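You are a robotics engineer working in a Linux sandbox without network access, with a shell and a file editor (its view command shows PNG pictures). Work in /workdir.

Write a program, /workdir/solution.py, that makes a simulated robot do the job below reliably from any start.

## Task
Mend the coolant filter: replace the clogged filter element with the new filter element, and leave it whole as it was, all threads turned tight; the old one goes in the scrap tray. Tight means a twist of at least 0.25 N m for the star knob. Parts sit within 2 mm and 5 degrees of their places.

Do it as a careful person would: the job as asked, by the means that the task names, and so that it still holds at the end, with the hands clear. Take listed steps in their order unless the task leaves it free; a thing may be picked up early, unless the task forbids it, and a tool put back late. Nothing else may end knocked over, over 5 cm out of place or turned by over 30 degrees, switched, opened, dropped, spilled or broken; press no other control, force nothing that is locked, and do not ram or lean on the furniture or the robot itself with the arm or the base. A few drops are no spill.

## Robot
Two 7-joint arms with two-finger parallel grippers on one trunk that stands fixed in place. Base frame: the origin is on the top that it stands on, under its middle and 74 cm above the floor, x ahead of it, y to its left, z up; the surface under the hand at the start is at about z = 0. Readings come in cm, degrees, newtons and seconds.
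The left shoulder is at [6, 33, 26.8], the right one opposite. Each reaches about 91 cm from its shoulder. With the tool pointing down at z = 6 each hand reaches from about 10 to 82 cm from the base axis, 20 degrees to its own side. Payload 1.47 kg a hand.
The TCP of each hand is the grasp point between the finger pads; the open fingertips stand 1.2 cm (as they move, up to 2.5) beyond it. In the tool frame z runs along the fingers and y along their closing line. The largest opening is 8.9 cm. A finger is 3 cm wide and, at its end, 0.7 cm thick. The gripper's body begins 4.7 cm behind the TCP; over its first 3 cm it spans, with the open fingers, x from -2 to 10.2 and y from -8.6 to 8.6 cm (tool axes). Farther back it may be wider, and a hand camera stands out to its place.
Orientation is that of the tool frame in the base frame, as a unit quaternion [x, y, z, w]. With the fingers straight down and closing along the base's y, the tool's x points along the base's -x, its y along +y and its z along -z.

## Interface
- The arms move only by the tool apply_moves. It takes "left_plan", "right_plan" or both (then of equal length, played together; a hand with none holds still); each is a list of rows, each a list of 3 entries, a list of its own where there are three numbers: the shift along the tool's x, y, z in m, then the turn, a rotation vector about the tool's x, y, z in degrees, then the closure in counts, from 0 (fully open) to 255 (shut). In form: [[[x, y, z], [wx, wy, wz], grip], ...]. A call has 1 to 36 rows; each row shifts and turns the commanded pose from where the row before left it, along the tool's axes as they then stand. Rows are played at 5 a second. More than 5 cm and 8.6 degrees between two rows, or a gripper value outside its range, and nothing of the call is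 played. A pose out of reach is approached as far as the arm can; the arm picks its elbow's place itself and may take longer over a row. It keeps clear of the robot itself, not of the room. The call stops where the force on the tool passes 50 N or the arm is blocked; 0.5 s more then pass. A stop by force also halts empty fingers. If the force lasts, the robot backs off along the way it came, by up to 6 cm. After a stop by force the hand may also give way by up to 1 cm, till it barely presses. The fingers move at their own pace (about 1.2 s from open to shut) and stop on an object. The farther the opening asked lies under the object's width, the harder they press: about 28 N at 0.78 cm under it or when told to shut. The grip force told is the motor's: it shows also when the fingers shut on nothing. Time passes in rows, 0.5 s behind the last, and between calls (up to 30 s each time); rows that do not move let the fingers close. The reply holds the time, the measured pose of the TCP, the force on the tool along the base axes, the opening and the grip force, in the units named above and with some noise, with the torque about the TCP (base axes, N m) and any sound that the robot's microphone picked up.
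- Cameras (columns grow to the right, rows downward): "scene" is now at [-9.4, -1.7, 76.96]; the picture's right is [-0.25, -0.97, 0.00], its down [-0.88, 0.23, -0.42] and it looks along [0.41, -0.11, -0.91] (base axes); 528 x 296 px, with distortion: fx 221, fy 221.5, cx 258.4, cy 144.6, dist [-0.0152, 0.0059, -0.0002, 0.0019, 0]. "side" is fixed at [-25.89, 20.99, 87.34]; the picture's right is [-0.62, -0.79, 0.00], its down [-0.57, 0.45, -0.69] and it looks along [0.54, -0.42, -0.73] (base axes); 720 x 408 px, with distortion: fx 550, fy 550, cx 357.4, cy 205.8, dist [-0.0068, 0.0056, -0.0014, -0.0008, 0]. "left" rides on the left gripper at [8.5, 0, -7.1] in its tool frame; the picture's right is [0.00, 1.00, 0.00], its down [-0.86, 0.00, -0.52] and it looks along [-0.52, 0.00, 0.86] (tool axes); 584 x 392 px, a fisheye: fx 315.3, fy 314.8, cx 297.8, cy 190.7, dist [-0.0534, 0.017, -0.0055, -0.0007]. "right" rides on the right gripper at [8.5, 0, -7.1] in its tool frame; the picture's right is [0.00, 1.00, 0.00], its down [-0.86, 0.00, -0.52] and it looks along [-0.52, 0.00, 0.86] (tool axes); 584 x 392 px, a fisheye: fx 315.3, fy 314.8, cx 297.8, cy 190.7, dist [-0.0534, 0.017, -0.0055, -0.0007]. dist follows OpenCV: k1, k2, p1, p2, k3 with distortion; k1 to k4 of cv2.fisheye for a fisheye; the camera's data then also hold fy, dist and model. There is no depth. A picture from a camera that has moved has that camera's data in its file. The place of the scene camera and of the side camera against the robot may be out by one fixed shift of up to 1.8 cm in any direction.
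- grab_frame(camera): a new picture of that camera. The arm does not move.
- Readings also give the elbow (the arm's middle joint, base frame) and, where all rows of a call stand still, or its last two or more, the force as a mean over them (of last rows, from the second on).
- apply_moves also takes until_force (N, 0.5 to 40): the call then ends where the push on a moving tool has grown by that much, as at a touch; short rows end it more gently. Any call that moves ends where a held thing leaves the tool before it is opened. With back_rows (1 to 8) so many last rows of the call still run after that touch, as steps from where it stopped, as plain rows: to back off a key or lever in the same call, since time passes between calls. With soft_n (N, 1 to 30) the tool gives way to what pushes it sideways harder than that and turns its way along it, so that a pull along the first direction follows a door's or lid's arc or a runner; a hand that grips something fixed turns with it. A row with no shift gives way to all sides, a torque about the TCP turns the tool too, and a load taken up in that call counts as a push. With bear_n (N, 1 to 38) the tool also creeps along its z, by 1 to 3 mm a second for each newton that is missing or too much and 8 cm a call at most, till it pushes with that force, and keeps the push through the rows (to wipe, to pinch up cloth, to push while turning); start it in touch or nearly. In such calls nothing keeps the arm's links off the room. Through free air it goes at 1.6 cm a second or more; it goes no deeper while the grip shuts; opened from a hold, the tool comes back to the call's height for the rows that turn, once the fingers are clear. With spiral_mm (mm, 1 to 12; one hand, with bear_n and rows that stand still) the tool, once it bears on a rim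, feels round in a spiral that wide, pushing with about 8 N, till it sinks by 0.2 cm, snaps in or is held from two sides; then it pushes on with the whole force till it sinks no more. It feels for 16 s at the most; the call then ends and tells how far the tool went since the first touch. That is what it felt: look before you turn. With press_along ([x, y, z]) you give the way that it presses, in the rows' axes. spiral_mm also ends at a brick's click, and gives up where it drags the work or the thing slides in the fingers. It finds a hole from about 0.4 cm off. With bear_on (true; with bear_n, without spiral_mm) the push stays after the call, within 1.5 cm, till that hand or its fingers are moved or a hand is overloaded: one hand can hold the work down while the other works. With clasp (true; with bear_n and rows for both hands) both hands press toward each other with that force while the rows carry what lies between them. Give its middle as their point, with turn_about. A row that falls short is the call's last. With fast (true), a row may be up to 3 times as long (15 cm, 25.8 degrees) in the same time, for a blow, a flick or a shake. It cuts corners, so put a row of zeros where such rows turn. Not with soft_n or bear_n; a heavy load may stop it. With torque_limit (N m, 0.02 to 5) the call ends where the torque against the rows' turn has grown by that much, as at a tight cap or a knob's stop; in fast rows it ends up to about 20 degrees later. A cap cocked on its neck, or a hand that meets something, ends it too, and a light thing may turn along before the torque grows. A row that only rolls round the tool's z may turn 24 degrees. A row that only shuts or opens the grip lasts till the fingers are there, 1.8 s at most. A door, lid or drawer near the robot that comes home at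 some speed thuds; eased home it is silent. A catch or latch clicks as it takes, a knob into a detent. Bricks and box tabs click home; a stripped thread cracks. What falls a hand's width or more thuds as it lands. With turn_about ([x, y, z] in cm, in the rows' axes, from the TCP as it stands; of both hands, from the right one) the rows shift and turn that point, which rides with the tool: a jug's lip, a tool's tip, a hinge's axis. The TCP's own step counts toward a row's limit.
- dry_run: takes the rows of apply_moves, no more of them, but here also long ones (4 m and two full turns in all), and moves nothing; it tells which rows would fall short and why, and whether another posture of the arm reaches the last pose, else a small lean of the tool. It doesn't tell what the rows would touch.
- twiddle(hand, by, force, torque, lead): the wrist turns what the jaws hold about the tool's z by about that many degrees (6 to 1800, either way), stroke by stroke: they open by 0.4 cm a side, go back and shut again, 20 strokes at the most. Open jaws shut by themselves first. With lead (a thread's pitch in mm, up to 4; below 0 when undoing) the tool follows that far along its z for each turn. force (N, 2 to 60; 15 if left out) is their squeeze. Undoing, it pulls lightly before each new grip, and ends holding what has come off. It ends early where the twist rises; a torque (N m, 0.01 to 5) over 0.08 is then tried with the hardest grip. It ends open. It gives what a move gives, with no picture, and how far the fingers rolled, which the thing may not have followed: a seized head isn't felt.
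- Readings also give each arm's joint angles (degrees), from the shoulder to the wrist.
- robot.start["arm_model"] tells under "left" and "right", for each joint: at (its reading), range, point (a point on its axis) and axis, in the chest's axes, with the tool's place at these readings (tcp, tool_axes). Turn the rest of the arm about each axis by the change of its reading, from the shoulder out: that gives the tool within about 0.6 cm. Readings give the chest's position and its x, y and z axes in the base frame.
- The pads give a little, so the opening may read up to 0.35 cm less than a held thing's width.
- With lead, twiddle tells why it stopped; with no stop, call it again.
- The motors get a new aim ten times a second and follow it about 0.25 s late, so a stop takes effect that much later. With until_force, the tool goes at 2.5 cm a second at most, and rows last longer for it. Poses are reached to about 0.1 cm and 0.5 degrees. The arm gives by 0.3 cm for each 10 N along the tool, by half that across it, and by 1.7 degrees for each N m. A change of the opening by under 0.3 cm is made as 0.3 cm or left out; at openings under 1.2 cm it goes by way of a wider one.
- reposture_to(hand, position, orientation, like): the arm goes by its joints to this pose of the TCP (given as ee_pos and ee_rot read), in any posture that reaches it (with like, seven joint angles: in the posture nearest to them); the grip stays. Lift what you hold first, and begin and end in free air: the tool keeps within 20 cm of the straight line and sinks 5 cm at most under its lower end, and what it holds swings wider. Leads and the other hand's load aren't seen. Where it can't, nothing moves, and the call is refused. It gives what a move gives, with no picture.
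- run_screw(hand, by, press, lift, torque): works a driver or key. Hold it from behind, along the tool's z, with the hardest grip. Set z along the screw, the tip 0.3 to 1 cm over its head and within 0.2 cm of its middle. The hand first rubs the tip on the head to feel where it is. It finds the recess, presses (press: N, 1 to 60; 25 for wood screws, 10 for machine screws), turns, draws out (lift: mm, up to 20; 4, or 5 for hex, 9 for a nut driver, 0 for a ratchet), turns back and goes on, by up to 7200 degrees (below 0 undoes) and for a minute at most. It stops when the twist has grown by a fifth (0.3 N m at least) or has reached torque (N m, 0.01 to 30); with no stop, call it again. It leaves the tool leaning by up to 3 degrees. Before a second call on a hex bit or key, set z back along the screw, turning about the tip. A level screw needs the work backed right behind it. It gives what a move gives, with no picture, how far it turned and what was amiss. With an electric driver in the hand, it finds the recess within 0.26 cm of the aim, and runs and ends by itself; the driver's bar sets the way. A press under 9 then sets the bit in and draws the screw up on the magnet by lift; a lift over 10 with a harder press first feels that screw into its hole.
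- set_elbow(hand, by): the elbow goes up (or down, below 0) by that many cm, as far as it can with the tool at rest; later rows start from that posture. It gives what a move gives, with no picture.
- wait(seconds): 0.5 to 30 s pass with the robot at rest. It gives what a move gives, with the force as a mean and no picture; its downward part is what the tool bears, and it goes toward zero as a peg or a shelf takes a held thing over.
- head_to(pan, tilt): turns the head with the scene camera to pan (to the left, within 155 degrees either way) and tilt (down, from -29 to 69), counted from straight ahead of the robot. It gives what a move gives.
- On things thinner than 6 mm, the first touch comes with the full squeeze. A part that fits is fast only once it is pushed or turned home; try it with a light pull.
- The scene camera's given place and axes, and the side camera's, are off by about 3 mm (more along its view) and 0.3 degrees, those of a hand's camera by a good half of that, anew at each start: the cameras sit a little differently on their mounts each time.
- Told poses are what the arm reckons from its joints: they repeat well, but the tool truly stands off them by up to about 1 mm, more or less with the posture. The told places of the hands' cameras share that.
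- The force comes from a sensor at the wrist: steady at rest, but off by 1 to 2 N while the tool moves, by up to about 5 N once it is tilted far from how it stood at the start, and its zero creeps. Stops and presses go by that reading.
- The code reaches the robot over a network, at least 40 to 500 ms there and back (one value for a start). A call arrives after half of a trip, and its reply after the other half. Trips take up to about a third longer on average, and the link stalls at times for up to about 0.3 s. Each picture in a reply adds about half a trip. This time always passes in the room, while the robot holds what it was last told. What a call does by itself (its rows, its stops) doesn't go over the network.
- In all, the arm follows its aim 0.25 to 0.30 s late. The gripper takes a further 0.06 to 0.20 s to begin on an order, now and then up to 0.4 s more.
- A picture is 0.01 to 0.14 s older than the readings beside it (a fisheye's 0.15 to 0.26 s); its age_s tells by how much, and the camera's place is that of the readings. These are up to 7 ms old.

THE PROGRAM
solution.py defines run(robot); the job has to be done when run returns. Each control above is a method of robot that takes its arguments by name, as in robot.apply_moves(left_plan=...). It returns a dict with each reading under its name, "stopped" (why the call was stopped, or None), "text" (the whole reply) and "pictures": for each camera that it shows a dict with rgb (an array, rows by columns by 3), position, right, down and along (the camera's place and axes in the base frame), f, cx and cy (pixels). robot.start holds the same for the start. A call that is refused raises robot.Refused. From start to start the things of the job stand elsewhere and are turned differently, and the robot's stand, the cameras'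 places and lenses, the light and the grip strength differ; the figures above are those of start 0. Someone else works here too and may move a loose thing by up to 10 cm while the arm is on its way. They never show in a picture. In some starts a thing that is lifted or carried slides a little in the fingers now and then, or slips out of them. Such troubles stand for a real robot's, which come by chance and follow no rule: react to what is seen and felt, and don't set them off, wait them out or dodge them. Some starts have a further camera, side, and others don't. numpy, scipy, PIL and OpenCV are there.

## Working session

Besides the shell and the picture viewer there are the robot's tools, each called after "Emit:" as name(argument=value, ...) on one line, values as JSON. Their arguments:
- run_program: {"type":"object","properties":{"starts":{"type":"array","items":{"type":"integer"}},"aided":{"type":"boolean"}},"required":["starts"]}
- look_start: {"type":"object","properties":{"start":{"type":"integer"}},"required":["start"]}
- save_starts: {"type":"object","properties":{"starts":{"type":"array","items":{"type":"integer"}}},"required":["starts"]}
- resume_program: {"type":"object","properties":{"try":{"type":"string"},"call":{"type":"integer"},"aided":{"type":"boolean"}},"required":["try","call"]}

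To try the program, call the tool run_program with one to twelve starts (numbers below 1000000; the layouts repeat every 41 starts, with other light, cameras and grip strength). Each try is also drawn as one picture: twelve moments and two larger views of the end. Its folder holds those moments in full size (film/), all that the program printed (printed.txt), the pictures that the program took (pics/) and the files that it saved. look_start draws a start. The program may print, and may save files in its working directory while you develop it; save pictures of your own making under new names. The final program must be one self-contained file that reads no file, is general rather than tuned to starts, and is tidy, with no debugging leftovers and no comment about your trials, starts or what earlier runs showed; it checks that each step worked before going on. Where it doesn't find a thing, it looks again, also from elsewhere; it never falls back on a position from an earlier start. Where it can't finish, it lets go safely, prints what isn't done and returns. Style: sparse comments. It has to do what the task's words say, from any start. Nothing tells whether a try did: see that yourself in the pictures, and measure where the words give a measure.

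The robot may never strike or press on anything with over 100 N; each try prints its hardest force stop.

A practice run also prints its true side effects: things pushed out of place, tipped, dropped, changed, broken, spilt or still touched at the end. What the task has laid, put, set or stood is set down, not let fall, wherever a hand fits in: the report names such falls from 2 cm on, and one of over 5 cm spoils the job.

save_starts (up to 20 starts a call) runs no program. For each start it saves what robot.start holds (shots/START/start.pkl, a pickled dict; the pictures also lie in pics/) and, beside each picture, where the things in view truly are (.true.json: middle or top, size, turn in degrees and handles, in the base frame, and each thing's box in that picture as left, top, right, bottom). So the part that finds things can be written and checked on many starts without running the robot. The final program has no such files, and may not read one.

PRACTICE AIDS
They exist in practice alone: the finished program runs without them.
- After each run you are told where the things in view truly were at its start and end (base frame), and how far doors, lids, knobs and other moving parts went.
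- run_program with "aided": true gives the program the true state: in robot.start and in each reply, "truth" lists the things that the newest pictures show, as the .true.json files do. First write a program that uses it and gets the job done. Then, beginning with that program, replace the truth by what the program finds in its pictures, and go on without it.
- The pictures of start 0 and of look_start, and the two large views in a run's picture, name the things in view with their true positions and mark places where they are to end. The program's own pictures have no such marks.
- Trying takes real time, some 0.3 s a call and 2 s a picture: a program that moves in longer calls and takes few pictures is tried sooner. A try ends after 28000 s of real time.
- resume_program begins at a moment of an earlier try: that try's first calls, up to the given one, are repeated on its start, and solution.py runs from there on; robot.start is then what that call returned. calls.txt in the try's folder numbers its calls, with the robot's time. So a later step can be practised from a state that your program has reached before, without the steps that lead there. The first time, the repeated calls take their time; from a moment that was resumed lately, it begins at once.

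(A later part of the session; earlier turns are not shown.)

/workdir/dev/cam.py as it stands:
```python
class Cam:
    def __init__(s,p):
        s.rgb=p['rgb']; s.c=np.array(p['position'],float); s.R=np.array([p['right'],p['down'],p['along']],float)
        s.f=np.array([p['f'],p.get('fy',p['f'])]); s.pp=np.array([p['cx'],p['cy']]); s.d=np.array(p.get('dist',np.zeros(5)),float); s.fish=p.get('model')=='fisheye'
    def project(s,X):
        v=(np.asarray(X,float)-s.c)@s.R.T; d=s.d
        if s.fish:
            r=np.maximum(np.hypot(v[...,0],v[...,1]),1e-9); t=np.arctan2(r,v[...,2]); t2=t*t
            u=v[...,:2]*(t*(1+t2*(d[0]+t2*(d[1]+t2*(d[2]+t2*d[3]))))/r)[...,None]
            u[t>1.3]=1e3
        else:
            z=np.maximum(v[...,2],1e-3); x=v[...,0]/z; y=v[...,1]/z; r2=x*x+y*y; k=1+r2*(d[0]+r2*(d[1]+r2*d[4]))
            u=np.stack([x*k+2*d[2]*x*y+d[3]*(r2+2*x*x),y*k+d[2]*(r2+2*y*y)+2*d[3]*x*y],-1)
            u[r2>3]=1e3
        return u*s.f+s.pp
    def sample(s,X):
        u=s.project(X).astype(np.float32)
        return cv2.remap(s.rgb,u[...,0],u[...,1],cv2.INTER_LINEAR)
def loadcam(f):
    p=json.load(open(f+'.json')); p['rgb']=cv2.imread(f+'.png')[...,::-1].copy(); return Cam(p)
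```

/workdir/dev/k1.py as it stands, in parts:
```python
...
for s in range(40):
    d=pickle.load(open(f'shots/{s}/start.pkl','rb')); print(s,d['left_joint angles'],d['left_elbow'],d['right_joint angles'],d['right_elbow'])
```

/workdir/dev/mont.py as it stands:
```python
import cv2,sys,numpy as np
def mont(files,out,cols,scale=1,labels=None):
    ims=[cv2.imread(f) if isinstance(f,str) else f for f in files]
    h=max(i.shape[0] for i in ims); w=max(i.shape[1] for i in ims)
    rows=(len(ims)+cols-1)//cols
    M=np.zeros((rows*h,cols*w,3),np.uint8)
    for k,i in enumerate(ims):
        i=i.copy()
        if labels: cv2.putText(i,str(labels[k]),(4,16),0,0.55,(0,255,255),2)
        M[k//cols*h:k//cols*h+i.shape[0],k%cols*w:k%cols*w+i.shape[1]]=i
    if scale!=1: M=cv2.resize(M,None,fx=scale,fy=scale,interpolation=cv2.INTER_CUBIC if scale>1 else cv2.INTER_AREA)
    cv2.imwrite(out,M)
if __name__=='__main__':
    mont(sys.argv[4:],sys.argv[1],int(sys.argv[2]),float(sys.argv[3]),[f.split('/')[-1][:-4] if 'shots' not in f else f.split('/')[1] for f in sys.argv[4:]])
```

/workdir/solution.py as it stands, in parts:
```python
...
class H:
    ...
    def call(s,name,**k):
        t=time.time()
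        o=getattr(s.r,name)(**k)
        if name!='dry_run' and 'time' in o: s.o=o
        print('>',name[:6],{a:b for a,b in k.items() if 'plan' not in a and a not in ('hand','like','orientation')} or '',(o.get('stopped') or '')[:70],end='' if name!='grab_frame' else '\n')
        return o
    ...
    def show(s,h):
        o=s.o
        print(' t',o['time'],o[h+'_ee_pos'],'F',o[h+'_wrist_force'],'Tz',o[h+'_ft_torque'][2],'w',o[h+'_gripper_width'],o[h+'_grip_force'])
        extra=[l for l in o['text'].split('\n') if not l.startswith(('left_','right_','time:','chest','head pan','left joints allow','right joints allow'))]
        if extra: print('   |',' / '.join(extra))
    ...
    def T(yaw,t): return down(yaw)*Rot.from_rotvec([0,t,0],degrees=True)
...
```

View /workdir/v/a.png

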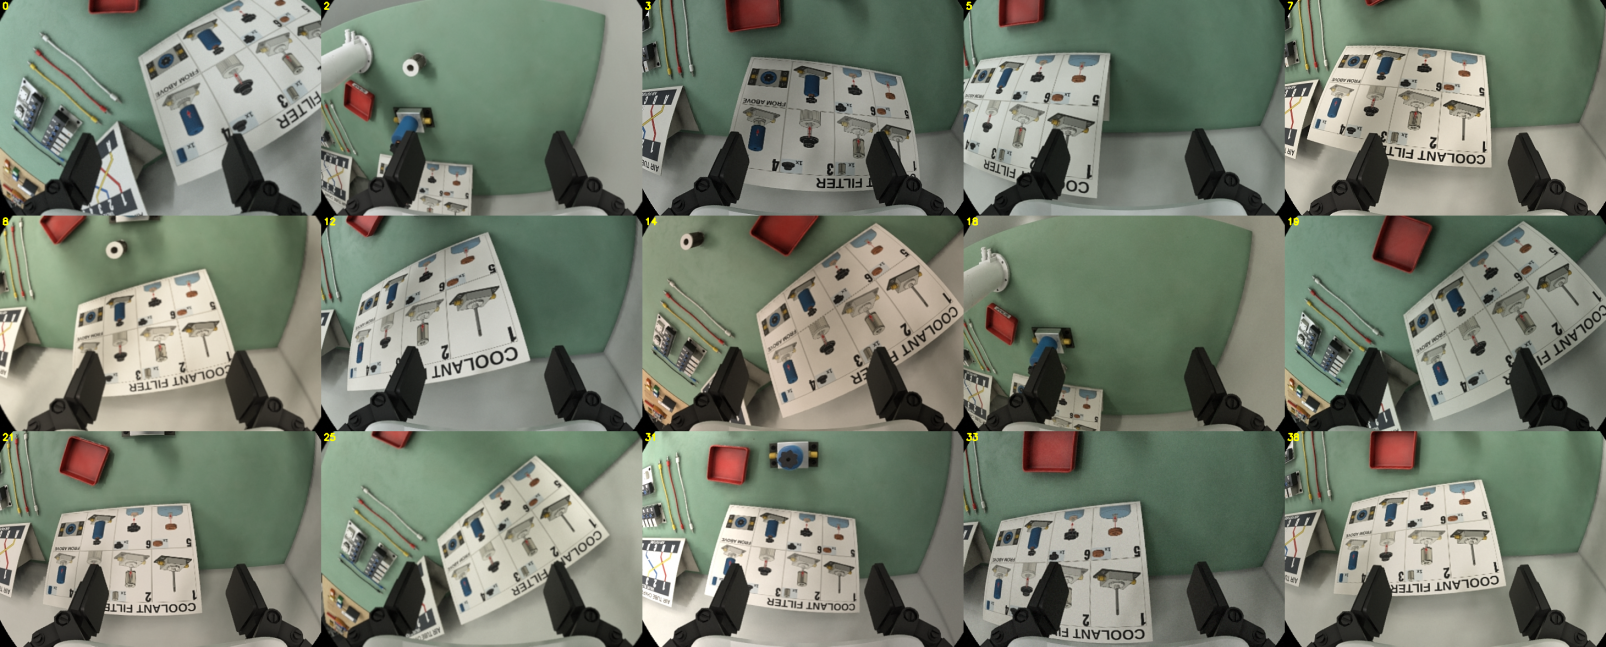

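```bash
cd /workdir; grep -h "{" runs/008_start1/printed.txt | head -5; python3 - <<'E'
import json,pickle
t=json.load(open('shots/0/pics/000_scene.true.json')); print([x for x in t['things'] if 'knob' in x['name'] or 'tray' in x['name']])
d=pickle.load(open('shots/0/start.pkl','rb')); m=d['arm_model']['left']; print(m['point'][0],m['range'],d['arm_model']['right']['point'][0])
E
mkdir -p src
cat > src/a_head.py <<'E'
"""Replace the element of the coolant filter. Lengths are in cm, angles in degrees."""
from dataclasses import dataclass

import cv2
import numpy as np
from scipy import ndimage
from scipy.spatial.transform import Rotation

UP = np.array([0.0, 0.0, 1.0])


class Trouble(Exception):
    """A step has not worked."""


def unit(v):
    return v / np.maximum(np.linalg.norm(v, axis=-1, keepdims=True), 1e-9)


def wrap(angle):
    return (angle + 180) % 360 - 180


def heading(v):
    return np.degrees(np.arctan2(v[1], v[0]))


def toward(angle):
    angle = np.radians(angle)
    return np.stack([np.cos(angle), np.sin(angle), np.zeros_like(angle)], -1)


def between(a, b):
    return np.degrees(np.arccos(np.clip(np.dot(a, b), -1, 1)))


def at_height(point, z):
    return np.array([point[0], point[1], z], float)


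def apart(a, b):
    return np.hypot(a[0] - b[0], a[1] - b[1])


def attitude(yaw, lean=0.0):
    """Fingers down and the hand's camera toward yaw; a positive lean lifts the camera's side."""
    return Rotation.from_euler('ZXY', [yaw, 180, lean], degrees=True)

E
cat > src/c_arm.py <<'E'

MAX_OPEN = 8.9
MAX_TWIST = 145


def finger_reach(width):
    return np.interp(width, [0, 2.3, 3.3, 4.4, 5.4, 6.8, 8.9], [2.4, 2.5, 2.42, 2.32, 2.21, 1.91, 1.2])


def counts(width):
    return int(np.clip(round((MAX_OPEN - width) / 0.0349), 0, 255))


class Arm:
    """One arm. Its twist is the hand's yaw against the line from the shoulder, which the last joint has to make."""

    def __init__(self, robot, side):
        self.robot, self.side, self.state = robot, side, robot.start
        self.sign = 1 if side == 'left' else -1
        self.base = at_height(np.add(robot.start['arm_model'][side]['point'][0], robot.start['chest position']), 0)
        self.closure = 0

    def read(self, name):
        return self.state[f'{self.side}_{name}']

    @property
    def pos(self):
        return np.array(self.read('ee_pos'), float)

    @property
    def rot(self):
        return Rotation.from_quat(self.read('ee_rot'))

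    @property
    def width(self):
        return self.read('gripper_width')

    def bearing(self, point):
        return heading(point - self.base)

    def polar(self, pos, rot):
        yaw, _, lean = rot.as_euler('ZXY', degrees=True) if False else (0, 0, 0)
        across = rot.apply([0, 1, 0])
        yaw = heading(across) + 90
        lean = np.degrees(np.arctan2(rot.apply([0, 0, 1]) @ toward(yaw), -rot.apply([0, 0, 1])[2]))
        return np.array([apart(pos, self.base), self.bearing(pos), pos[2], wrap(yaw - self.bearing(pos)), lean])

    def arc(self, start, goal):
        """Poses from start to goal that swing round the shoulder and keep the wrist within its range."""
        a, b = self.polar(*start), self.polar(*goal)
        steps = int(max(abs(b - a)[1] / 12, abs(b - a)[3] / 30, 1))
        poses = []
        for share in np.arange(1, steps) / steps:
            radius, bearing, z, twist, lean = a + (b - a) * share
            poses.append((self.base + radius * toward(bearing) + z * UP, attitude(bearing + twist, lean)))
        return poses + [goal]

    def rows(self, poses, step=4.0, turn=8.0, start=None):
        pos, rot = start or (self.pos, self.rot)
        rows = []
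        for goal, goal_rot in poses:
            spin = (rot.inv() * goal_rot).as_rotvec(degrees=True)
            n = int(np.ceil(max(np.linalg.norm(goal - pos) / step, np.linalg.norm(spin) / turn, 1)))
            for _ in range(n):
                rows.append([(rot.inv().apply(goal - pos) / n / 100).tolist(), (spin / n).tolist(), self.closure])
                rot = rot * Rotation.from_rotvec(spin / n, degrees=True)
            pos = goal
        return rows

    def still(self, n):
        return [[[0, 0, 0], [0, 0, 0], self.closure]] * n

    def play(self, rows, **options):
        """True if all rows were played to their end."""
        for i in range(0, len(rows), 36):
            self.state = self.robot.apply_moves(**{f'{self.side}_plan': rows[i:i + 36]}, **options)
            if self.state['stopped'] or 'out of reach' in self.state['text']:
                return False
        return True

    def can_follow(self, poses):
        rows = self.rows(poses, step=400, turn=360)
        return 'fall short' not in self.robot.dry_run(**{f'{self.side}_plan': rows[:36]})['text']

    def follow(self, poses, step=4.0):
        if not self.play(self.rows(poses, step) + self.still(2)):
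            raise Trouble(f'the {self.side} arm was stopped on its way')

    def trim(self, pos, rot):
        for _ in range(3):
            if np.linalg.norm(self.pos - pos) < 0.035 and (self.rot.inv() * rot).magnitude() < 0.005:
                return
            self.follow([(pos, rot)])

    def feel(self, pos, rot, force=4.5):
        """Move to the pose; True if something was touched before it."""
        return not self.play(self.rows([(pos, rot)], step=0.5), until_force=force)

    def grip(self, width):
        self.closure = counts(width)
        self.play(self.still(1))

    def reposture(self, pos, twist):
        bearing = self.bearing(pos)
        self.state = self.robot.reposture_to(
            hand=self.side, position=pos.tolist(), orientation=attitude(bearing + twist).as_quat().tolist(),
            like=[float(a) for a in (-self.sign * bearing, -10, 0, 85, 0, 105, self.sign * twist)])

E
sed -i '/if False else/d' src/c_arm.py
python3 - <<'E'
exec(open('/workdir/src/a_head.py').read())
print(attitude(30).as_matrix().round(2)); print(attitude(0,20).as_matrix().round(2))
E
```

```text
> grab_f {'camera': 'left'} 
       { new filter element [15.2, -21.6, 3.2] [4.4, 4.4, 6.4] 0 [0.0, 6.4]
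       { element retainer [29.5, -10.5, 11.0] [3.8, 3.8, 2.0] 0 [10.0, 12.0]
       { filter bowl [40.0, 14.1, 4.7] [5.8, 5.8, 9.4] 0 [0.0, 9.4]
       { sealing collar [28.0, 5.8, 0.4] [2.4, 2.4, 0.8] 0 [0.0, 0.8]
[{'name': 'star knob', 'centre': [14.1, -0.7, 14.8], 'size': [3.9, 3.8, 2.5], 'yaw': -45.0, 'tilt': 0, 'foot_top_z': [13.6, 16.1], 'box': [227, 158, 240, 172]}, {'name': 'scrap tray', 'centre': [30.8, -11.7, 1.5], 'size': [13.0, 11.5, 3.0], 'yaw': 175.0, 'tilt': 0, 'foot_top_z': [0.0, 3.0], 'box': [239, 113, 274, 150]}]
[6.0, 33.0, 0.0] [[-175.0, 175.0], [-116.0, 118.0], [-175.0, 175.0], [-3.0, 181.0], [-175.0, 175.0], [-95.0, 178.0], [-175.0, 175.0]] [6.0, -33.0, 0.0]
[[ 0.87  0.5   0.  ]
 [ 0.5  -0.87 -0.  ]
 [ 0.    0.   -1.  ]]
[[ 0.94  0.    0.34]
 [ 0.   -1.   -0.  ]
 [ 0.34  0.   -0.94]]
```

```bash
cd /workdir; cat > dev/aid.py <<'E'
import json, time
class Part:
    def __init__(s,name,h,r,width,grip,seat,gap): s.name,s.height,s.radius,s.width,s.grip,s.seat,s.gap=name,h,r,width,grip,seat,gap
KNOB=Part('star knob',2.5,2,3.8,3.0,13.6,5.4); COLLAR=Part('sealing collar',.8,1.2,2.3,2.6,12.8,4); BOWL=Part('filter bowl',9.4,2.9,5.8,8.1,3.4,8.9)
RET=Part('element retainer',2,1.9,2.15,3.5,10,4.4); OLD=Part('clogged filter element',6.4,2.2,4.4,6.5,4.1,6.8); NEW=Part('new filter element',6.4,2.2,4.4,6.5,4.1,6.8)
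class Spy:
    def __init__(s,r): s.r=r; s.start=r.start; s.Refused=r.Refused; s.log=open('log.txt','w'); s.n=0; s.pics=[]; s.last=r.start; s.label=''
    def __getattr__(s,name):
        def f(**k):
            s.n+=1
            o=getattr(s.r,name)(**k)
            if name=='grab_frame':
                s.pics.append(dict(n=s.n,cam=k['camera'],label=s.label,truth=o.get('truth'),state={a:b for a,b in s.last.items() if a.startswith(('left_','right_','time'))})); json.dump(s.pics,open('pics.json','w'))
                print(s.n,'PIC',s.label,file=s.log)
            elif name=='dry_run': print(s.n,'dry',o['text'][:200].replace('\n',' '),file=s.log)
            else:
                s.last=o; h='right' if 'right_plan' in k or k.get('hand')=='right' else 'left'
                extra=[l for l in o['text'].split('\n') if not l.startswith(('left_','right_','time:','chest','head pan','left joints allow','right joints allow'))]
                print(s.n,name[:5],h[0],{a:b for a,b in k.items() if 'plan' not in a and a not in ('hand','like','orientation')} or '','t',o['time'],o[h+'_ee_pos'],'F',o.get(h+'_mean force',o[h+'_wrist_force']),'Tz',o[h+'_ft_torque'][2],'w',o[h+'_gripper_width'],o[h+'_grip_force'],'J',[round(x) for x in o[h+'_joint angles']],' / '.join(extra)[:300],file=s.log)
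            s.log.flush(); return o
        return f
def hand_points(w):
    P=[]
    for sg in (-1,1):
        for x in (-1.5,0,1.5):
            P+=[(x,sg*(w/2+.7),finger_reach(w)),(x,sg*(w/2+1.6),-1),(x*1.3,sg*(w/2+4.2),-4)]
    P+=[(x,y,-4.7) for x in np.linspace(-2,10.2,7) for y in np.linspace(-8.6,8.6,9)]
    P+=[(x,y,-10) for x in np.linspace(-5,11,7) for y in np.linspace(-6,6,5)]
    return np.array(P)
class Aided:
    def __init__(s,robot):
        s.r=robot; s.arm=Arm(robot,'left'); s.idle=Arm(robot,'right'); s.T={}; s.note(robot.start); s.spots={}
        s.G=np.stack(np.meshgrid(np.arange(-50,100.),np.arange(-100,100.),[0.],indexing='ij'),-1)[:,:,0]; s.bare=np.zeros(s.G.shape[:2],bool)
    def note(s,o):
        for t in o.get('truth',[]):
            old=s.T.get(t['name']); s.T[t['name']]=t
    def look(s,label,learn=False):
        s.r.label=label; o=s.r.grab_frame(camera='left'); s.note(o); s.seen={t['name'] for t in o['truth']}
        if learn:
            c=Cam(o['pictures']['left']); q=np.log(c.sample(s.G).astype(float)+4); u=q[...,0]-q[...,1]; v=q[...,2]-q[...,1]
            s.bare|=(u<-.1)&(v<-.08)&(v>-.5)
    def xy(s,n): return at_height(s.T[n]['centre'],0)
    def things(s,skip=()):
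        L=[(s.axis,3,16.1),(s.axis,6,3.5),(np.zeros(3),5.5,80),(s.arm.base,8,35),(s.idle.base,8,35)]
        for p in (KNOB,COLLAR,BOWL,RET,OLD,NEW):
            if p.name in s.T and p not in skip and apart(s.xy(p.name),s.axis)>2: L.append((s.xy(p.name),p.radius,p.height))
        if 'scrap tray' in s.T: L.append((s.xy('scrap tray'),8.5,3))
        return L
    def clash(s,pos,rot,w,skip):
        P=rot.apply(hand_points(w))+pos
        return sum(np.maximum(0,np.minimum(r+1-np.hypot(*(P-c)[:,:2].T),top+.8-P[:,2])).sum() for c,r,top in s.things(skip))+np.maximum(0,.05-P[:,2]).sum()*5
    def path(s,pos,rot,height):
        a=s.arm; z=a.rot.apply(UP); up=a.pos+z*(max(height,a.pos[2])-a.pos[2])/z[2]; z=rot.apply(UP); over=pos+z*(max(height,pos[2])-pos[2])/z[2]
        return [(up,a.rot)]+a.arc((up,a.rot),(over,rot))+[(pos,rot)]
    def go(s,pos,rot,height=20): s.arm.follow(s.path(pos,rot,height))
    def plan(s,part,foot,leans=(0,15,-15,30,-30),height=20):
        C=[]; b=s.arm.bearing(foot)
        for lean in leans:
            for tw in range(-135,136,15):
                R=attitude(b+tw,lean); p=foot+(part.grip-1.3)*UP-1.3*R.apply(UP)
                C.append((s.clash(p,R,part.gap,(part,))+abs(lean)*.3+abs(tw)/100,tw,lean,p,R))
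        C.sort(key=lambda c:c[0])
        for i,c in enumerate(C[:40]):
            if s.arm.can_follow(s.path(c[3],c[4],height)): print('   plan',part.name,i,round(c[0],1),c[1:3]); return c[3:]
        raise Trouble('no grasp')
    def spot(s,part):
        d=ndimage.distance_transform_edt(s.bare); G=s.G; r=np.hypot(*(G-s.arm.base)[...,:2].transpose(2,0,1)); df=np.hypot(*(G-s.axis)[...,:2].transpose(2,0,1))
        for c,rad,top in s.things((part,)): d=np.minimum(d,np.hypot(*(G-c)[...,:2].transpose(2,0,1))-rad-(3 if top>7 else 0))
        r0=min(apart(s.axis,s.arm.base),38)-2
        cost=df*.3+np.maximum(0,8-d)*2+np.maximum(0,r0-r)*2+np.maximum(0,r-56)*2
        return G[np.unravel_index(cost.argmin(),cost.shape)]
    def held(s,part,label):
        s.look(label); t=s.T[part.name]; a=s.arm
        off=a.rot.inv().apply(np.array(t['centre'])-a.pos)
        print('  ',label,part.name,'w',a.width,'off',(off-[0,0,part.grip-part.height/2]).round(2),'tilt',t['tilt'],'' if part.name in s.seen else 'UNSEEN','t',a.state['time'])
        if a.width<part.width-1 or np.linalg.norm(off)>8: s.lost(part)
        return off
    def lost(s,part):
        a=s.arm; print('LOST',part.name); s.r.wait(seconds=3); a.grip(8.9); p=at_height(a.pos,30); b=a.bearing(p)
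        for tw in (-120,0,120): s.go(p,attitude(b+tw)); s.look('lost')
        print(s.T[part.name]); raise Trouble('lost')
    def close(s,part,pos,rot):
        a=s.arm
        if a.feel(pos,rot,6): print('   touched early',a.pos-pos)
        a.trim(pos,rot); a.grip(0)
        if abs(a.width-part.width)>.3: raise Trouble(f'width {a.width}')
    def take_off(s,part):
        a=s.arm; a.grip(part.gap); p=at_height(s.axis,part.seat+part.grip); s.go(at_height(p,max(p[2]+5,18.5)),s.R); s.look('on rod '+part.name)
        s.close(part,p,s.R); s.held(part,'gripped'); a.follow([(at_height(p,15.5+part.grip),s.R)],1.5); s.held(part,'lifted')
    def put(s,part,foot,leans=(0,)):
        a=s.arm; p,R=s.plan(part,foot,leans,height=a.pos[2]); s.go(p+3*UP,R,a.pos[2]); off=s.held(part,'over spot')
        if not a.feel(p-UP,R): print('   no touch')
        print('   set at',(a.pos-p).round(2)); a.grip(part.gap); a.follow([(a.pos-5*R.apply(UP),R)]); s.look('put '+part.name); print('   put',s.T[part.name]['centre'],s.T[part.name]['tilt'],foot)
    def fetch(s,part):
        a=s.arm; a.grip(part.gap)
        for _ in range(3):
            f=s.xy(part.name); p,R=s.plan(part,f); s.go(p-5*R.apply(UP),R); s.look('on bench '+part.name)
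            if part.name not in s.seen:
                s.go(at_height(p,30),R); s.look('search')
            if apart(f,s.xy(part.name))<.25: break
            print('MOVED',part.name,f,s.T[part.name])
        s.close(part,p,R); s.held(part,'gripped'); z=R.apply(UP); a.follow([(p+z*(16.5/z[2]),R)])
        lean=a.polar(p,R)[4]
        if abs(lean)>3: s.put(part,s.spot(part),(round(lean),)); s.fetch(part)
    def fit(s,part):
        a=s.arm; p=at_height(s.axis,15+part.grip); s.go(p,s.R,a.pos[2]); a.trim(p,s.R); off=s.held(part,'over rod')
        d=s.R.apply(off*[1,1,0]); d*=np.linalg.norm(d)>.13; p=p-d; a.trim(p,s.R)
        if s.T[part.name]['tilt']>2:
            a.follow([(p+1.5*UP,s.R)]); s.put(part,s.spot(part)); s.fetch(part); return s.fit(part)
        goal=at_height(p,part.seat+part.grip); t=a.feel(goal-.6*UP,s.R,5); print('   fit',part.name,t,(a.pos-goal).round(2))
        if part is KNOB: return
        if a.pos[2]-goal[2]>.3+(off[2]-part.grip+part.height/2):
            a.play(a.still(10),bear_n=8,spiral_mm=4); print('   spiral',a.state['text'][-200:]); a.feel(at_height(a.pos,goal[2]-.6),s.R,5); print('   fit',(a.pos-goal).round(2))
            if a.pos[2]-goal[2]>.3+(off[2]-part.grip+part.height/2): s.look('stuck'); raise Trouble('stuck')
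        a.grip(part.gap); a.follow([(at_height(p,max(goal[2]+5,18.5)),s.R)]); s.look('fitted '+part.name); print('   fitted',s.T[part.name]['centre'],s.T[part.name]['tilt'])
    def roll(s,angle,rise=0):
        n=int(np.ceil(abs(angle)/23.5)); return [[[0,0,-rise/n/100],[0,0,angle/n],s.arm.closure]]*n
    def run(s):
        a=s.arm; s.axis=s.xy('filter bowl'); b=a.bearing(s.axis); s.R=attitude(b)
        i=s.idle; i.follow([(at_height(i.pos,max(40,i.pos[2])),i.rot)]); i.reposture(i.base+40*toward(-135)+40*UP,0)
        if s.r.pano:
            for pan in (-140,-90): s.r.head_to(pan=pan,tilt=45); s.r.grab_frame(camera='scene')
        s.r.head_to(pan=float(heading(s.axis-[-9,0,0])),tilt=65); s.note(s.r.grab_frame(camera='scene'))
        a.follow([(at_height(a.pos,max(37,a.pos[2])),a.rot)]); a.reposture(at_height(s.axis,34),-120)
        for z,tw in ((34,-120),(34,0),(34,120),(22,120),(22,0),(22,-120)):
            s.go(at_height(s.axis,z),attitude(b+tw),z); s.look('survey',True)
        S=257.14; a.grip(5.4); R=attitude(b-S/2); s.go(at_height(s.axis,21),R); s.close(KNOB,at_height(s.axis,16.6),R)
        for k in range(14):
            a.closure=255; a.play(s.roll(-S,.0893)+a.still(2)); z=a.pos[2]; a.play([[[0,0,-.003],[0,0,0],255]]+a.still(3)); rise=a.pos[2]-z
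            if rise>.2: break
            a.closure=100; a.play([[[0,0,.003],[0,0,0],255]]+a.still(3)+s.roll(S)); a.grip(0)
        print('   strokes',k+1,rise); a.follow([(at_height(a.pos,19.5),a.rot)]); s.held(KNOB,'lifted'); s.put(KNOB,s.spot(KNOB))
        for p in (COLLAR,BOWL,RET): s.take_off(p); s.put(p,s.spot(p))
        s.take_off(OLD); 
        for _ in range(2):
            f=s.xy('scrap tray'); f=f+unit(f-a.base)*np.clip(21-apart(f,a.base),0,2.8); p,R=s.plan(OLD,f+.4*UP,(0,15,-15),height=22); s.go(p-(14/-R.apply(UP)[2])*R.apply(UP),R,22); s.held(OLD,'over tray')
            if apart(f,s.xy('scrap tray'))<3: break
            print('MOVED tray',f,s.T['scrap tray'])
        s.put(OLD,f+.4*UP)
        for p in (NEW,RET,BOWL,COLLAR,KNOB):
            s.fetch(p)
            if p is KNOB: s.R=attitude(b+S/2)
            s.fit(p)
        a.closure=255; a.play(s.roll(S)+a.still(1),bear_n=5)
        for k in range(14):
            a.closure=100; a.play(a.still(3)+s.roll(-S)); a.grip(0)
            if not a.play(s.roll(S,-.0893),torque_limit=.2): break
        print('   strokes',k+2,a.pos,a.state['stopped']); y=a.polar(a.pos,a.rot)[3]
        a.play([[[0,0,0],[0,0,2],255]]*25,torque_limit=.4); print('   final',a.state['stopped'],a.polar(a.pos,a.rot)[3]-y,a.read('ft_torque'))
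        a.grip(5.4); a.follow([(at_height(a.pos,24),a.rot)]); s.look('end'); print({k:(v['centre'],v['tilt']) for k,v in s.T.items() if k in [p.name for p in (KNOB,COLLAR,BOWL,RET,OLD,NEW)]})
def run(robot):
    r=Spy(robot); r.pano=True
    try: Aided(r).run()
    except Trouble as e: print('TROUBLE',e)
E
cat src/a_head.py src/c_arm.py dev/cam.py dev/aid.py > solution.py; python3 -c "import solution"
```

```text
(no output)
```

Emit:
run_program(starts=[0,2], aided=true)

```text
start 0: the program did not end by itself; ended at 11857 s after 12678 calls; force stops 0; side effects: none; picture: runs/013_start0/film.png
truly, at the start (base frame, cm): new filter element middle [12.4, -24.2, 3.2], turned -130.0 degrees; filter bowl middle [14.1, -0.7, 8.1], turned -45.0 degrees; sealing collar middle [14.1, -0.7, 13.2], turned -45.0 degrees; star knob middle [14.1, -0.7, 14.8], turned -45.0 degrees; filter scrap top [30.8, -11.7, 0.4], turned 175.0 degrees; leaflet middle [45.1, 15.7, 13.3], turned -56.0 degrees; white plug middle [40.0, -34.2, 0.6], turned -45.0 degrees; red plug middle [43.9, -38.1, 0.6], turned -45.0 degrees; yellow plug middle [47.8, -42.0, 0.6], turned -45.0 degrees; white air tube middle [50.1, -23.9, 0.4]; red air tube middle [53.9, -27.8, 0.4]; yellow air tube middle [57.8, -31.7, 0.4]; scrap tray middle [30.8, -11.7, 1.5], turned 175.0 degrees; white plug middle [60.4, -13.9, 0.6], turned -45.0 degrees; red plug middle [64.3, -17.7, 0.6], turned -45.0 degrees; yellow plug middle [68.2, -21.6, 0.6], turned -45.0 degrees
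truly, at the end (base frame, cm): new filter element middle [-15.0, -7.0, 3.2], turned 138.0 degrees; element retainer middle [16.0, -13.1, 1.0], turned -47.0 degrees; filter bowl middle [-4.1, -16.1, 4.7], turned -100.0 degrees; sealing collar middle [9.1, -14.0, 0.4], turned 4.0 degrees; star knob middle [26.9, 5.1, 1.3], turned 4.0 degrees; clogged filter element middle [30.9, -11.8, 3.6], turned -30.0 degrees; filter scrap top [30.9, -11.8, 0.4], turned 175.0 degrees
 filter element w 4.21 off [ 0.49  0.05 -0.05] tilt 0  t 11604.3
   plan new filter element 0 4.5 (0, -15)
   over spot new filter element w 4.21 off [ 0.43 -0.02 -0.05] tilt 0  t 11610.4
   set at [-0.04 -0.09  0.01]
   put [-15.0, -7.0, 3.2] 0 [-15.  -7.   0.]
   plan new filter element 17 4.5 (0, -15)
   gripped new filter element w 4.21 off [ 0.55 -0.03 -0.11] tilt 0  t 11637.6
   plan new filter element 0 4.5 (0, -15)
   over spot new filter element w 4.21 off [ 0.54  0.05 -0.11] tilt 0  t 11643.7
   set at [ 0.01 -0.06 -0.05]
   put [-15.0, -7.0, 3.2] 0 [-15.  -7.   0.]
   plan new filter element 17 4.5 (0, -15)
   gripped new filter element w 4.21 off [ 0.56  0.05 -0.13] tilt 0  t 11670.6
   plan new filter element 0 4.5 (0, -15)
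   over spot new filter element w 4.21 off [ 0.58  0.   -0.18] tilt 0  t 11676.7
   set at [-0.04 -0.07 -0.06]
   put [-15.1, -7.1, 3.2] 0 [-15.  -7.   0.]
   plan new filter element 18 4.5 (0, -15)
   gripped new filter element w 4.21 off [ 0.56  0.04 -0.01] tilt 0  t 11705.4
   plan new filter element 0 4.5 (0, -15)
   over spot new filter element w 4.21 off [0.51 0.04 0.03] tilt 0  t 11711.7
   set at [-0.02 -0.03  0.08]
   put [-15.1, -7.0, 3.2] 0 [-15.  -7.   0.]
   plan new filter element 17 4.5 (0, -15)
   gripped new filter element w 4.21 off [ 0.54  0.03 -0.05] tilt 0  t 11739.2
   plan new filter element 0 4.5 (0, -15)
   over spot new filter element w 4.21 off [ 0.52  0.03 -0.06] tilt 0  t 11745.3
   set at [-0.03 -0.09  0.  ]
   put [-15.1, -7.1, 3.2] 0 [-15.  -7.   0.]
   plan new filter element 18 4.5 (0, -15)
   gripped new filter element w 4.21 off [ 0.49 -0.01 -0.08] tilt 0  t 11773.5
   plan new filter element 0 4.5 (0, -15)
   over spot new filter element w 4.21 off [ 0.44  0.01 -0.08] tilt 1  t 11779.8
   set at [ 0.03  0.06 -0.03]
   put [-15.0, -7.0, 3.2] 0 [-15.  -7.   0.]
   plan new filter element 17 4.5 (0, -15)
   gripped new filter element w 4.21 off [ 0.49  0.03 -0.02] tilt 0  t 11807.3
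   plan new filter element 0 4.5 (0, -15)
   over spot new filter element w 4.21 off [ 0.54  0.03 -0.07] tilt 0  t 11813.2
   set at [-0.03 -0.08  0.06]
   put [-15.1, -7.1, 3.2] 0 [-15.  -7.   0.]
   plan new filter element 18 4.5 (0, -15)
   gripped new filter element w 4.21 off [ 0.4   0.04 -0.03] tilt 0  t 11838.6
   plan new filter element 0 4.5 (0, -15)
   over spot new filter element w 4.21 off [ 0.5   0.05 -0.06] tilt 0  t 11844.9
   set at [-0.04 -0.05  0.  ]
   put [-15.0, -7.0, 3.2] 0 [-15.  -7.   0.]

start 2: the program ran to its end; ended at 448 s after 229 calls; force stops 0; side effects: none; picture: runs/013_start2/film.png
truly, at the start (base frame, cm): new filter element middle [10.6, 55.0, 3.2], turned 61.0 degrees; filter bowl middle [29.5, 49.5, 8.1], turned -90.0 degrees; sealing collar middle [29.5, 49.5, 13.2], turned -90.0 degrees; star knob middle [29.5, 49.5, 14.8], turned -90.0 degrees; filter scrap top [22.3, 27.9, 0.4], turned -123.0 degrees; red air tube middle [38.5, 2.2, 0.4]; white air tube middle [38.5, 7.7, 0.4]; yellow air tube middle [38.5, -3.3, 0.4]; white plug middle [52.9, 7.5, 0.6], turned -90.0 degrees; red plug middle [52.9, 2.0, 0.6], turned -90.0 degrees; white plug middle [24.1, 7.5, 0.6], turned -90.0 degrees; red plug middle [24.1, 2.0, 0.6], turned -90.0 degrees; yellow plug middle [52.9, -3.5, 0.6], turned -90.0 degrees; yellow plug middle [24.1, -3.5, 0.6], turned -90.0 degrees; scrap tray middle [22.3, 27.9, 1.5], turned -123.0 degrees; tube chart middle [67.4, -19.5, 13.3], turned -90.0 degrees
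truly, at the end (base frame, cm): new filter element middle [29.6, 49.5, 7.3], turned 19.0 degrees; filter bowl middle [29.5, 49.5, 8.1], turned -89.0 degrees; sealing collar middle [48.7, 53.2, 0.4], turned -103.0 degrees; star knob middle [42.0, 43.0, 1.3], turned -84.0 degrees; clogged filter element middle [25.0, 27.0, 3.6], turned -142.0 degrees; filter scrap top [22.3, 27.9, 0.4], turned -123.0 degrees; leaflet middle [60.9, 46.7, 13.3], turned -93.0 degrees; scrap tray middle [22.3, 27.9, 1.5], turned -123.0 degrees
   lifted filter bowl w 5.72 off [-0.06 -0.01 -0.11] tilt 0  t 215.8
   plan filter bowl 0 0.0 (0, 0)
   over spot filter bowl w 5.72 off [-0.09  0.04 -0.01] tilt 0  t 219.7
   set at [ 0.08 -0.04 -0.01]
   put [29.1, 64.0, 4.7] 0 [29. 64.  0.]
   gripped element retainer w 2.16 off [0.04 0.03 0.08] tilt 0  t 239.8
   lifted element retainer w 2.16 off [ 0.08 -0.    0.08] tilt 0  t 242.3
   plan element retainer 0 0.0 (0, 0)
   over spot element retainer w 2.16 off [ 0.09 -0.04  0.01] tilt 0  t 246.5
   set at [-0.06 -0.01  0.07]
   put [38.0, 33.0, 1.0] 0 [38. 33.  0.]
   gripped clogged filter element w 4.36 off [0.02 0.   0.04] tilt 0  t 269.3
   lifted clogged filter element w 4.36 off [-0.01 -0.01 -0.02] tilt 0  t 272.6
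   plan clogged filter element 0 0.0 (0, 0)
   over tray clogged filter element w 4.36 off [-0.04  0.   -0.01] tilt 0  t 276.7
   plan clogged filter element 0 0.0 (0, 0)
   over spot clogged filter element w 4.36 off [ 0.06  0.05 -0.02] tilt 0  t 279.8
   set at [ 0.07 -0.    0.06]
   put [25.0, 27.0, 3.6] 0 [24.97210576 27.06342914  0.4       ]
   plan new filter element 0 0.0 (0, 0)
   gripped new filter element w 4.24 off [ 0.05 -0.03  0.06] tilt 0  t 304.6
   over rod new filter element w 4.24 off [0.08 0.   0.06] tilt 0  t 314.4
   fit new filter element True [ 0.02 -0.02  0.05]
   fitted [29.6, 49.5, 7.3] 0
   plan element retainer 0 0.0 (0, 0)
   gripped element retainer w 2.16 off [0.   0.01 0.01] tilt 0  t 340.3
   over rod element retainer w 2.16 off [-0.03 -0.04  0.05] tilt 0  t 350.1
   fit element retainer True [-0.01  0.03  1.3 ]
   spiral  0.0, 0.0], [0.0, 1.0, 0.0], [0.0, 0.0, 1.0]]
head pan, tilt: [52.0, 65.0]
stopped in row 10 (left hand): it sank and bears again, or is held from two sides; the commanded pose is now the measured one
   fit [ 0.13 -0.03  0.01]
   fitted [29.6, 49.5, 11.0] 0
   plan filter bowl 0 0.0 (0, 0)
   gripped filter bowl w 5.72 off [-0.13 -0.07 -0.05] tilt 0  t 386.0
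   over rod filter bowl w 5.72 off [-0.07 -0.01 -0.05] tilt 0  t 395.4
   fit filter bowl True [ 0.03 -0.03  1.87]
   spiral left tool went since the first touch: [0.03, 0.09, -0.02]
chest position: [0.01, -0.0, 26.79]
chest axes: [[1.0, 0.0, 0.0001], [0.0, 1.0, 0.0002], [-0.0001, -0.0002, 1.0]]
head pan, tilt: [52.0, 65.0]
   fit [ 0.07  0.09 -0.05]
   fitted [29.5, 49.5, 8.1] 0
   plan sealing collar 0 0.0 (0, 0)
   gripped sealing collar w 2.37 off [ 0.05 -0.04 -0.03] tilt 0  t 445.2
TROUBLE the left arm was stopped on its way
```

```bash
cd /workdir; tail -5 runs/013_start2/log.txt | cut -c1-420; head -12 runs/013_start2/printed.txt | cut -c1-150; grep -n "plan\|strokes\|MOVED" runs/013_start0/printed.txt | head -14; sed -n 20,34p runs/013_start2/log.txt | cut -c1-170; grep "until_force': 5\|spiral" runs/013_start2/log.txt | cut -c1-330; ls runs/013_start0/pics | wc -l; ls runs/013_start0/pics | sort -n | tail -n +150 | sed 's#^#runs/013_start0/pics/#' | xargs rm; python3 dev/mont.py v/a.png 3 1 $(ls runs/013_start0/pics/*scene.png | tail -3) $(ls runs/013_start2/pics/*scene.png | tail -3)
```

```text
225 apply l  t 442.1 [41.99, 55.95, 2.68] F [-0.12, 0.07, 0.27] Tz 0.0 w 4.0 0.0 J [72, -53, -103, 132, -68, 57, 46] 
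226 apply l  t 443.6 [41.99, 55.94, 2.57] F [0.01, 0.08, 0.18] Tz 0.0 w 4.0 0.1 J [72, -53, -104, 132, -68, 57, 45] 
227 apply l  t 445.2 [41.98, 55.94, 2.57] F [0.0, 0.09, 0.26] Tz 0.0 w 2.37 28.5 J [72, -53, -104, 132, -68, 57, 45] 
228 PIC gripped
229 apply l  t 447.4 [42.04, 55.8, 17.39] F [0.0, -0.3, 0.1] Tz 0.0 w 0.0 22.0 J [60, -49, -78, 127, -50, 74, 38] stopped in row 5 (left hand): the held thing left the tool; the commanded pose is now the measured one
   strokes 9 0.25
   lifted star knob w 3.83 off [-0.06 -0.04  0.22] tilt 0  t 157.3
   plan star knob 0 0.0 (0, 0)
   over spot star knob w 3.83 off [-0.06  0.08  0.16] tilt 0  t 164.3
   set at [0.06 0.   0.19]
   put [42.0, 43.0, 1.3] 0 [42. 43.  0.]
   gripped sealing collar w 2.37 off [-0.03 -0.04  0.06] tilt 0  t 184.4
   lifted sealing collar w 2.37 off [-0.01 -0.    0.1 ] tilt 0  t 186.4
   plan sealing collar 0 0.0 (0, 0)
   over spot sealing collar w 2.37 off [-0.03 -0.03  0.01] tilt 0  t 190.2
   set at [ 0.06 -0.04  0.05]
   put [42.0, 55.9, 0.4] 0 [42. 56.  0.]
1:   strokes 9 0.3099999999999987
3:   plan star knob 0 0.0 (0, 0)
9:   plan sealing collar 0 0.6 (60, 0)
15:   plan filter bowl 0 0.3 (-30, 0)
21:   plan element retainer 0 0.0 (0, 0)
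27:   plan clogged filter element 0 0.0 (0, 0)
29:   plan clogged filter element 0 0.0 (0, 0)
33:   plan new filter element 0 5.9 (135, -15)
35:   plan new filter element 11 7.1 (75, -15)
39:   plan new filter element 17 4.5 (0, -15)
41:   plan new filter element 0 4.5 (0, -15)
45:   plan new filter element 17 4.5 (0, -15)
47:   plan new filter element 0 4.5 (0, -15)
51:   plan new filter element 17 4.5 (0, -15)
20 PIC survey
21 apply l  t 48.5 [29.52, 49.54, 22.0] F [-0.02, 0.13, -0.04] Tz 0.0 w 8.88 0.1 J [0, -43, -30, 150, -21, 70, -100] 
22 PIC survey
23 apply l  t 50.6 [29.52, 49.53, 21.99] F [-0.02, 0.15, 0.05] Tz 0.0 w 5.4 0.0 J [0, -43, -30, 150, -21, 70, -100] 
24 apply l  t 52.6 [29.47, 49.47, 20.99] F [-0.06, 0.17, -0.02] Tz 0.0 w 5.4 0.1 J [2, -43, -32, 151, -23, 69, -107] 
25 apply l {'until_force': 6} t 55.2 [29.45, 49.54, 16.64] F [-0.3, 0.1, 0.4] Tz 0.01 w 5.4 0.1 J [2, -40, -36, 156, -26, 61, -107] 
26 apply l  t 56.7 [29.5, 49.52, 16.62] F [0.03, -0.04, -0.1] Tz 0.0 w 5.4 0.1 J [2, -40, -36, 156, -25, 61, -108] 
27 apply l  t 58.1 [29.52, 49.53, 16.53] F [-0.06, 0.0, -0.14] Tz 0.0 w 5.4 0.0 J [2, -40, -36, 156, -26, 60, -107] 
28 apply l  t 59.5 [29.5, 49.5, 16.63] F [0.06, 0.11, -0.14] Tz 0.0 w 5.4 0.0 J [2, -40, -36, 156, -26, 61, -107] 
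29 apply l  t 61.2 [29.53, 49.49, 16.64] F [0.96, -0.08, -0.11] Tz 0.03 w 3.83 27.9 J [2, -40, -36, 156, -26, 61, -107] 
30 apply l  t 64.6 [29.52, 49.47, 16.75] F [0.28, 0.38, 0.46] Tz 0.04 w 3.83 28.0 J [-51, -34, 15, 157, 10, 57, 120] 
31 apply l  t 66.3 [29.52, 49.47, 16.75] F [5.46, 5.21, -7.75] Tz 0.03 w 3.83 27.8 J [-51, -34, 15, 157, 10, 57, 120] 
32 apply l  t 70.5 [29.49, 49.41, 16.74] F [0.0, 0.0, -0.2] Tz 0.0 w 5.4 0.0 J [2, -40, -36, 156, -26, 61, -107] 
33 apply l  t 72.1 [29.5, 49.39, 16.71] F [0.64, -0.03, -0.01] Tz 0.0 w 3.83 28.2 J [2, -40, -36, 156, -26, 61, -107] 
34 apply l  t 75.5 [29.45, 49.51, 16.81] F [-2.01, 2.01, 0.39] Tz -0.01 w 3.83 28.2 J [-51, -34, 15, 157, 10, 57, 120] 
167 apply l {'until_force': 5} t 324.7 [29.52, 49.48, 10.65] F [-0.3, -0.2, 0.7] Tz 0.0 w 4.24 27.3 J [36, -70, -70, 157, -64, 79, 49] stopped in row 23 (left hand): the force on the tool changed by as much as was asked; the commanded pose now lies on the row's line, as far along as the tool got
188 apply l {'until_force': 5} t 358.1 [29.49, 49.53, 14.8] F [0.6, -0.3, 0.3] Tz 0.0 w 2.16 27.6 J [36, -71, -62, 154, -57, 84, 47] stopped in row 10 (left hand): the force on the tool changed by as much as was asked; the commanded pose now lies on the row's line, as far along as the tool got
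189 apply l {'bear_n': 8, 'spiral_mm': 4} t 366.0 [29.64, 49.47, 13.51] F [0.5, -1.58, 6.98] Tz 0.0 w 2.16 28.0 J [36, -68, -64, 155, -58, 81, 48] the left tool went since the first touch: [0.13, -0.05, 0.0] / stopped in row 10 (left hand): it sank and bears again, or is held from two sides; the commanded pose is now the measure
190 apply l {'until_force': 5} t 367.3 [29.63, 49.47, 13.51] F [-0.6, 0.1, 0.8] Tz 0.0 w 2.16 28.1 J [36, -68, -64, 155, -58, 81, 48] stopped in row 2 (left hand): the force on the tool changed by as much as was asked; the commanded pose now lies on the row's line, as far along as the tool got
213 apply l {'until_force': 5} t 405.4 [29.53, 49.47, 13.37] F [0.5, 0.6, -0.9] Tz -0.01 w 5.72 27.8 J [34, -68, -64, 155, -58, 79, 46] stopped in row 22 (left hand): the force on the tool changed by as much as was asked; the commanded pose now lies on the row's line, as far along as the tool got
214 apply l {'bear_n': 8, 'spiral_mm': 4} t 425.7 [29.6, 49.62, 11.45] F [0.97, 0.74, 5.61] Tz -0.01 w 5.72 27.7 J [32, -62, -67, 157, -58, 73, 46] the left tool went since the first touch: [0.03, 0.09, -0.02]
215 apply l {'until_force': 5} t 427.0 [29.57, 49.59, 11.45] F [1.3, -2.2, 1.7] Tz 0.0 w 5.72 27.8 J [32, -62, -67, 157, -58, 73, 45] stopped in row 2 (left hand): the force on the tool changed by as much as was asked; the commanded pose now lies on the row's line, as far along as the tool got
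2948
```

View /workdir/v/a.png

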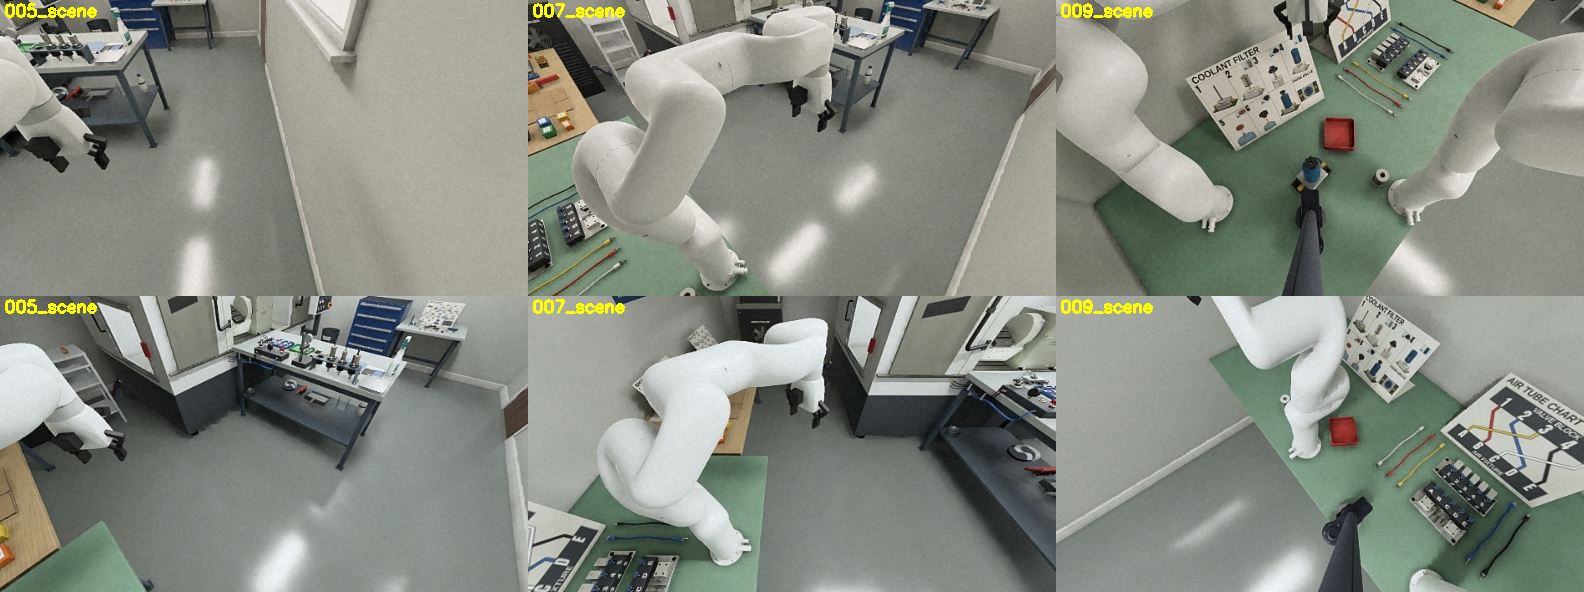

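```bash
cd /workdir; stat -c '%y %n' runs/013_start2/pics/000_left.png runs/013_start2/pics/228_left.png runs/013_start2/log.txt runs/013_start2/film.png runs/013_start0/pics/000_left.png runs/013_start0/log.txt | cut -c1-19,36-; head -190 runs/013_start0/log.txt | grep -v "PIC\|dry" | awk 'NR%5==0' | sed 's/F \[.*J/J/' | cut -c1-100 | head -32; grep -c . runs/013_start0/log.txt; head -230 runs/013_start0/log.txt | grep "dry" | grep short | cut -c1-200 | head -4; tail -3 runs/013_start2/calls.txt | cut -c1-200; nproc; df -h /workdir | tail -1
```

```text
1970-01-01 00:00:00 runs/013_start2/pics/000_left.png
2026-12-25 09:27:39 runs/013_start2/log.txt
1970-01-01 00:00:00 runs/013_start2/film.png
1970-01-01 00:00:00 runs/013_start0/pics/000_left.png
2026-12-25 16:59:58 runs/013_start0/log.txt
7 head_ l {'pan': -1.7357045889283886, 'tilt': 65} t 14.5 [46.28, -0.84, 34.24] J [31, 10, 10, 86, -
15 apply l  t 30.9 [14.11, -0.72, 34.06] J [34, -31, 32, 122, 16, 85, 104] 
24 apply l  t 48.4 [14.09, -0.73, 21.05] J [80, -23, -3, 142, -1, 60, -128] 
29 apply l  t 57.0 [14.13, -0.72, 16.59] J [79, -19, -3, 147, -1, 52, -128] 
34 apply l  t 71.6 [14.18, -0.67, 16.79] J [40, -24, 35, 147, 16, 54, 116] 
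39 apply l  t 84.2 [14.2, -0.65, 16.86] J [41, -24, 34, 147, 16, 54, 116] 
44 apply l  t 99.4 [14.13, -0.72, 17.08] J [81, -20, -4, 147, -2, 53, -127] 
49 apply l  t 112.8 [14.11, -0.7, 17.11] J [81, -20, -4, 146, -2, 53, -127] 
54 apply l  t 127.2 [14.19, -0.66, 17.3] J [41, -24, 34, 146, 16, 55, 116] 
59 apply l  t 140.5 [14.2, -0.65, 17.42] J [41, -24, 34, 146, 16, 56, 115] 
64 apply l  t 153.4 [14.1, -0.73, 19.54] J [41, -26, 33, 144, 16, 60, 115] 
73 apply l  t 167.4 [27.0, 5.04, 8.13] J [47, -7, 6, 152, 2, 35, -2] 
79 apply l  t 178.1 [14.08, -0.69, 15.41] J [58, -19, 18, 148, 8, 50, -6] 
88 apply l  t 190.6 [9.09, -14.0, 2.59] J [62, 22, 24, 128, -16, 32, 72] 
95 apply l  t 204.1 [14.09, -0.72, 11.42] J [57, -14, 20, 151, 7, 42, -6] 
103 apply l  t 217.3 [-4.01, -16.02, 11.23] J [74, 16, 28, 120, -10, 47, -23] 
110 apply l  t 229.3 [14.07, -0.72, 18.51] J [57, -22, 19, 145, 9, 56, -7] 
116 apply l  t 238.8 [14.16, -0.65, 13.54] J [56, -17, 20, 150, 8, 46, -6] 
125 apply l  t 251.2 [16.03, -13.03, 8.52] J [57, 13, 22, 127, -8, 41, 6] 
132 apply l  t 263.3 [14.12, -0.74, 10.58] J [54, -13, 23, 152, 8, 40, -6] 
142 apply l  t 276.9 [30.81, -11.73, 9.92] J [47, 18, 15, 117, -6, 45, 5] 
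150 apply l  t 290.7 [13.36, -22.98, 11.34] J [65, 21, 16, 114, 10, 36, 122] 
156 apply l  t 300.8 [12.6, -23.98, 6.49] J [67, 27, 15, 114, 9, 30, 124] 
175 apply l  t 319.3 [-13.78, -8.13, 11.29] J [36, 59, 87, 120, -48, 68, 103] 
12678
159 dry left hand would fall short: row 2, 3, 4, 5, 6 (row 2: the arm would meet the other arm; short by 1.0 cm and 5.0 degrees; another posture of the arm reaches the last pose)
160 dry left hand would fall short: row 2, 3, 4, 5, 6 (row 2: the arm would meet the other arm; short by 1.5 cm and 8.0 degrees; another posture of the arm reaches the last pose)
161 dry left hand would fall short: row 2, 3, 4, 5 (row 2: the arm would meet the other arm; short by 3.2 cm and 15.0 degrees; another posture of the arm reaches the last pose)
162 dry left hand would fall short: row 3, 4, 5, 6, 7 (row 3: the arm would meet the other arm; short by 7.6 cm and 40.0 degrees; another posture of the arm reaches the last pose)
227 445.2 s apply_moves
228 445.5 s grab_frame
229 447.4 s apply_moves
2
/dev/vda        252G  1.7G   80G   3% /stat: cannot statx 'runs/013_start2/pics/228_left.png': No such file or directory
```

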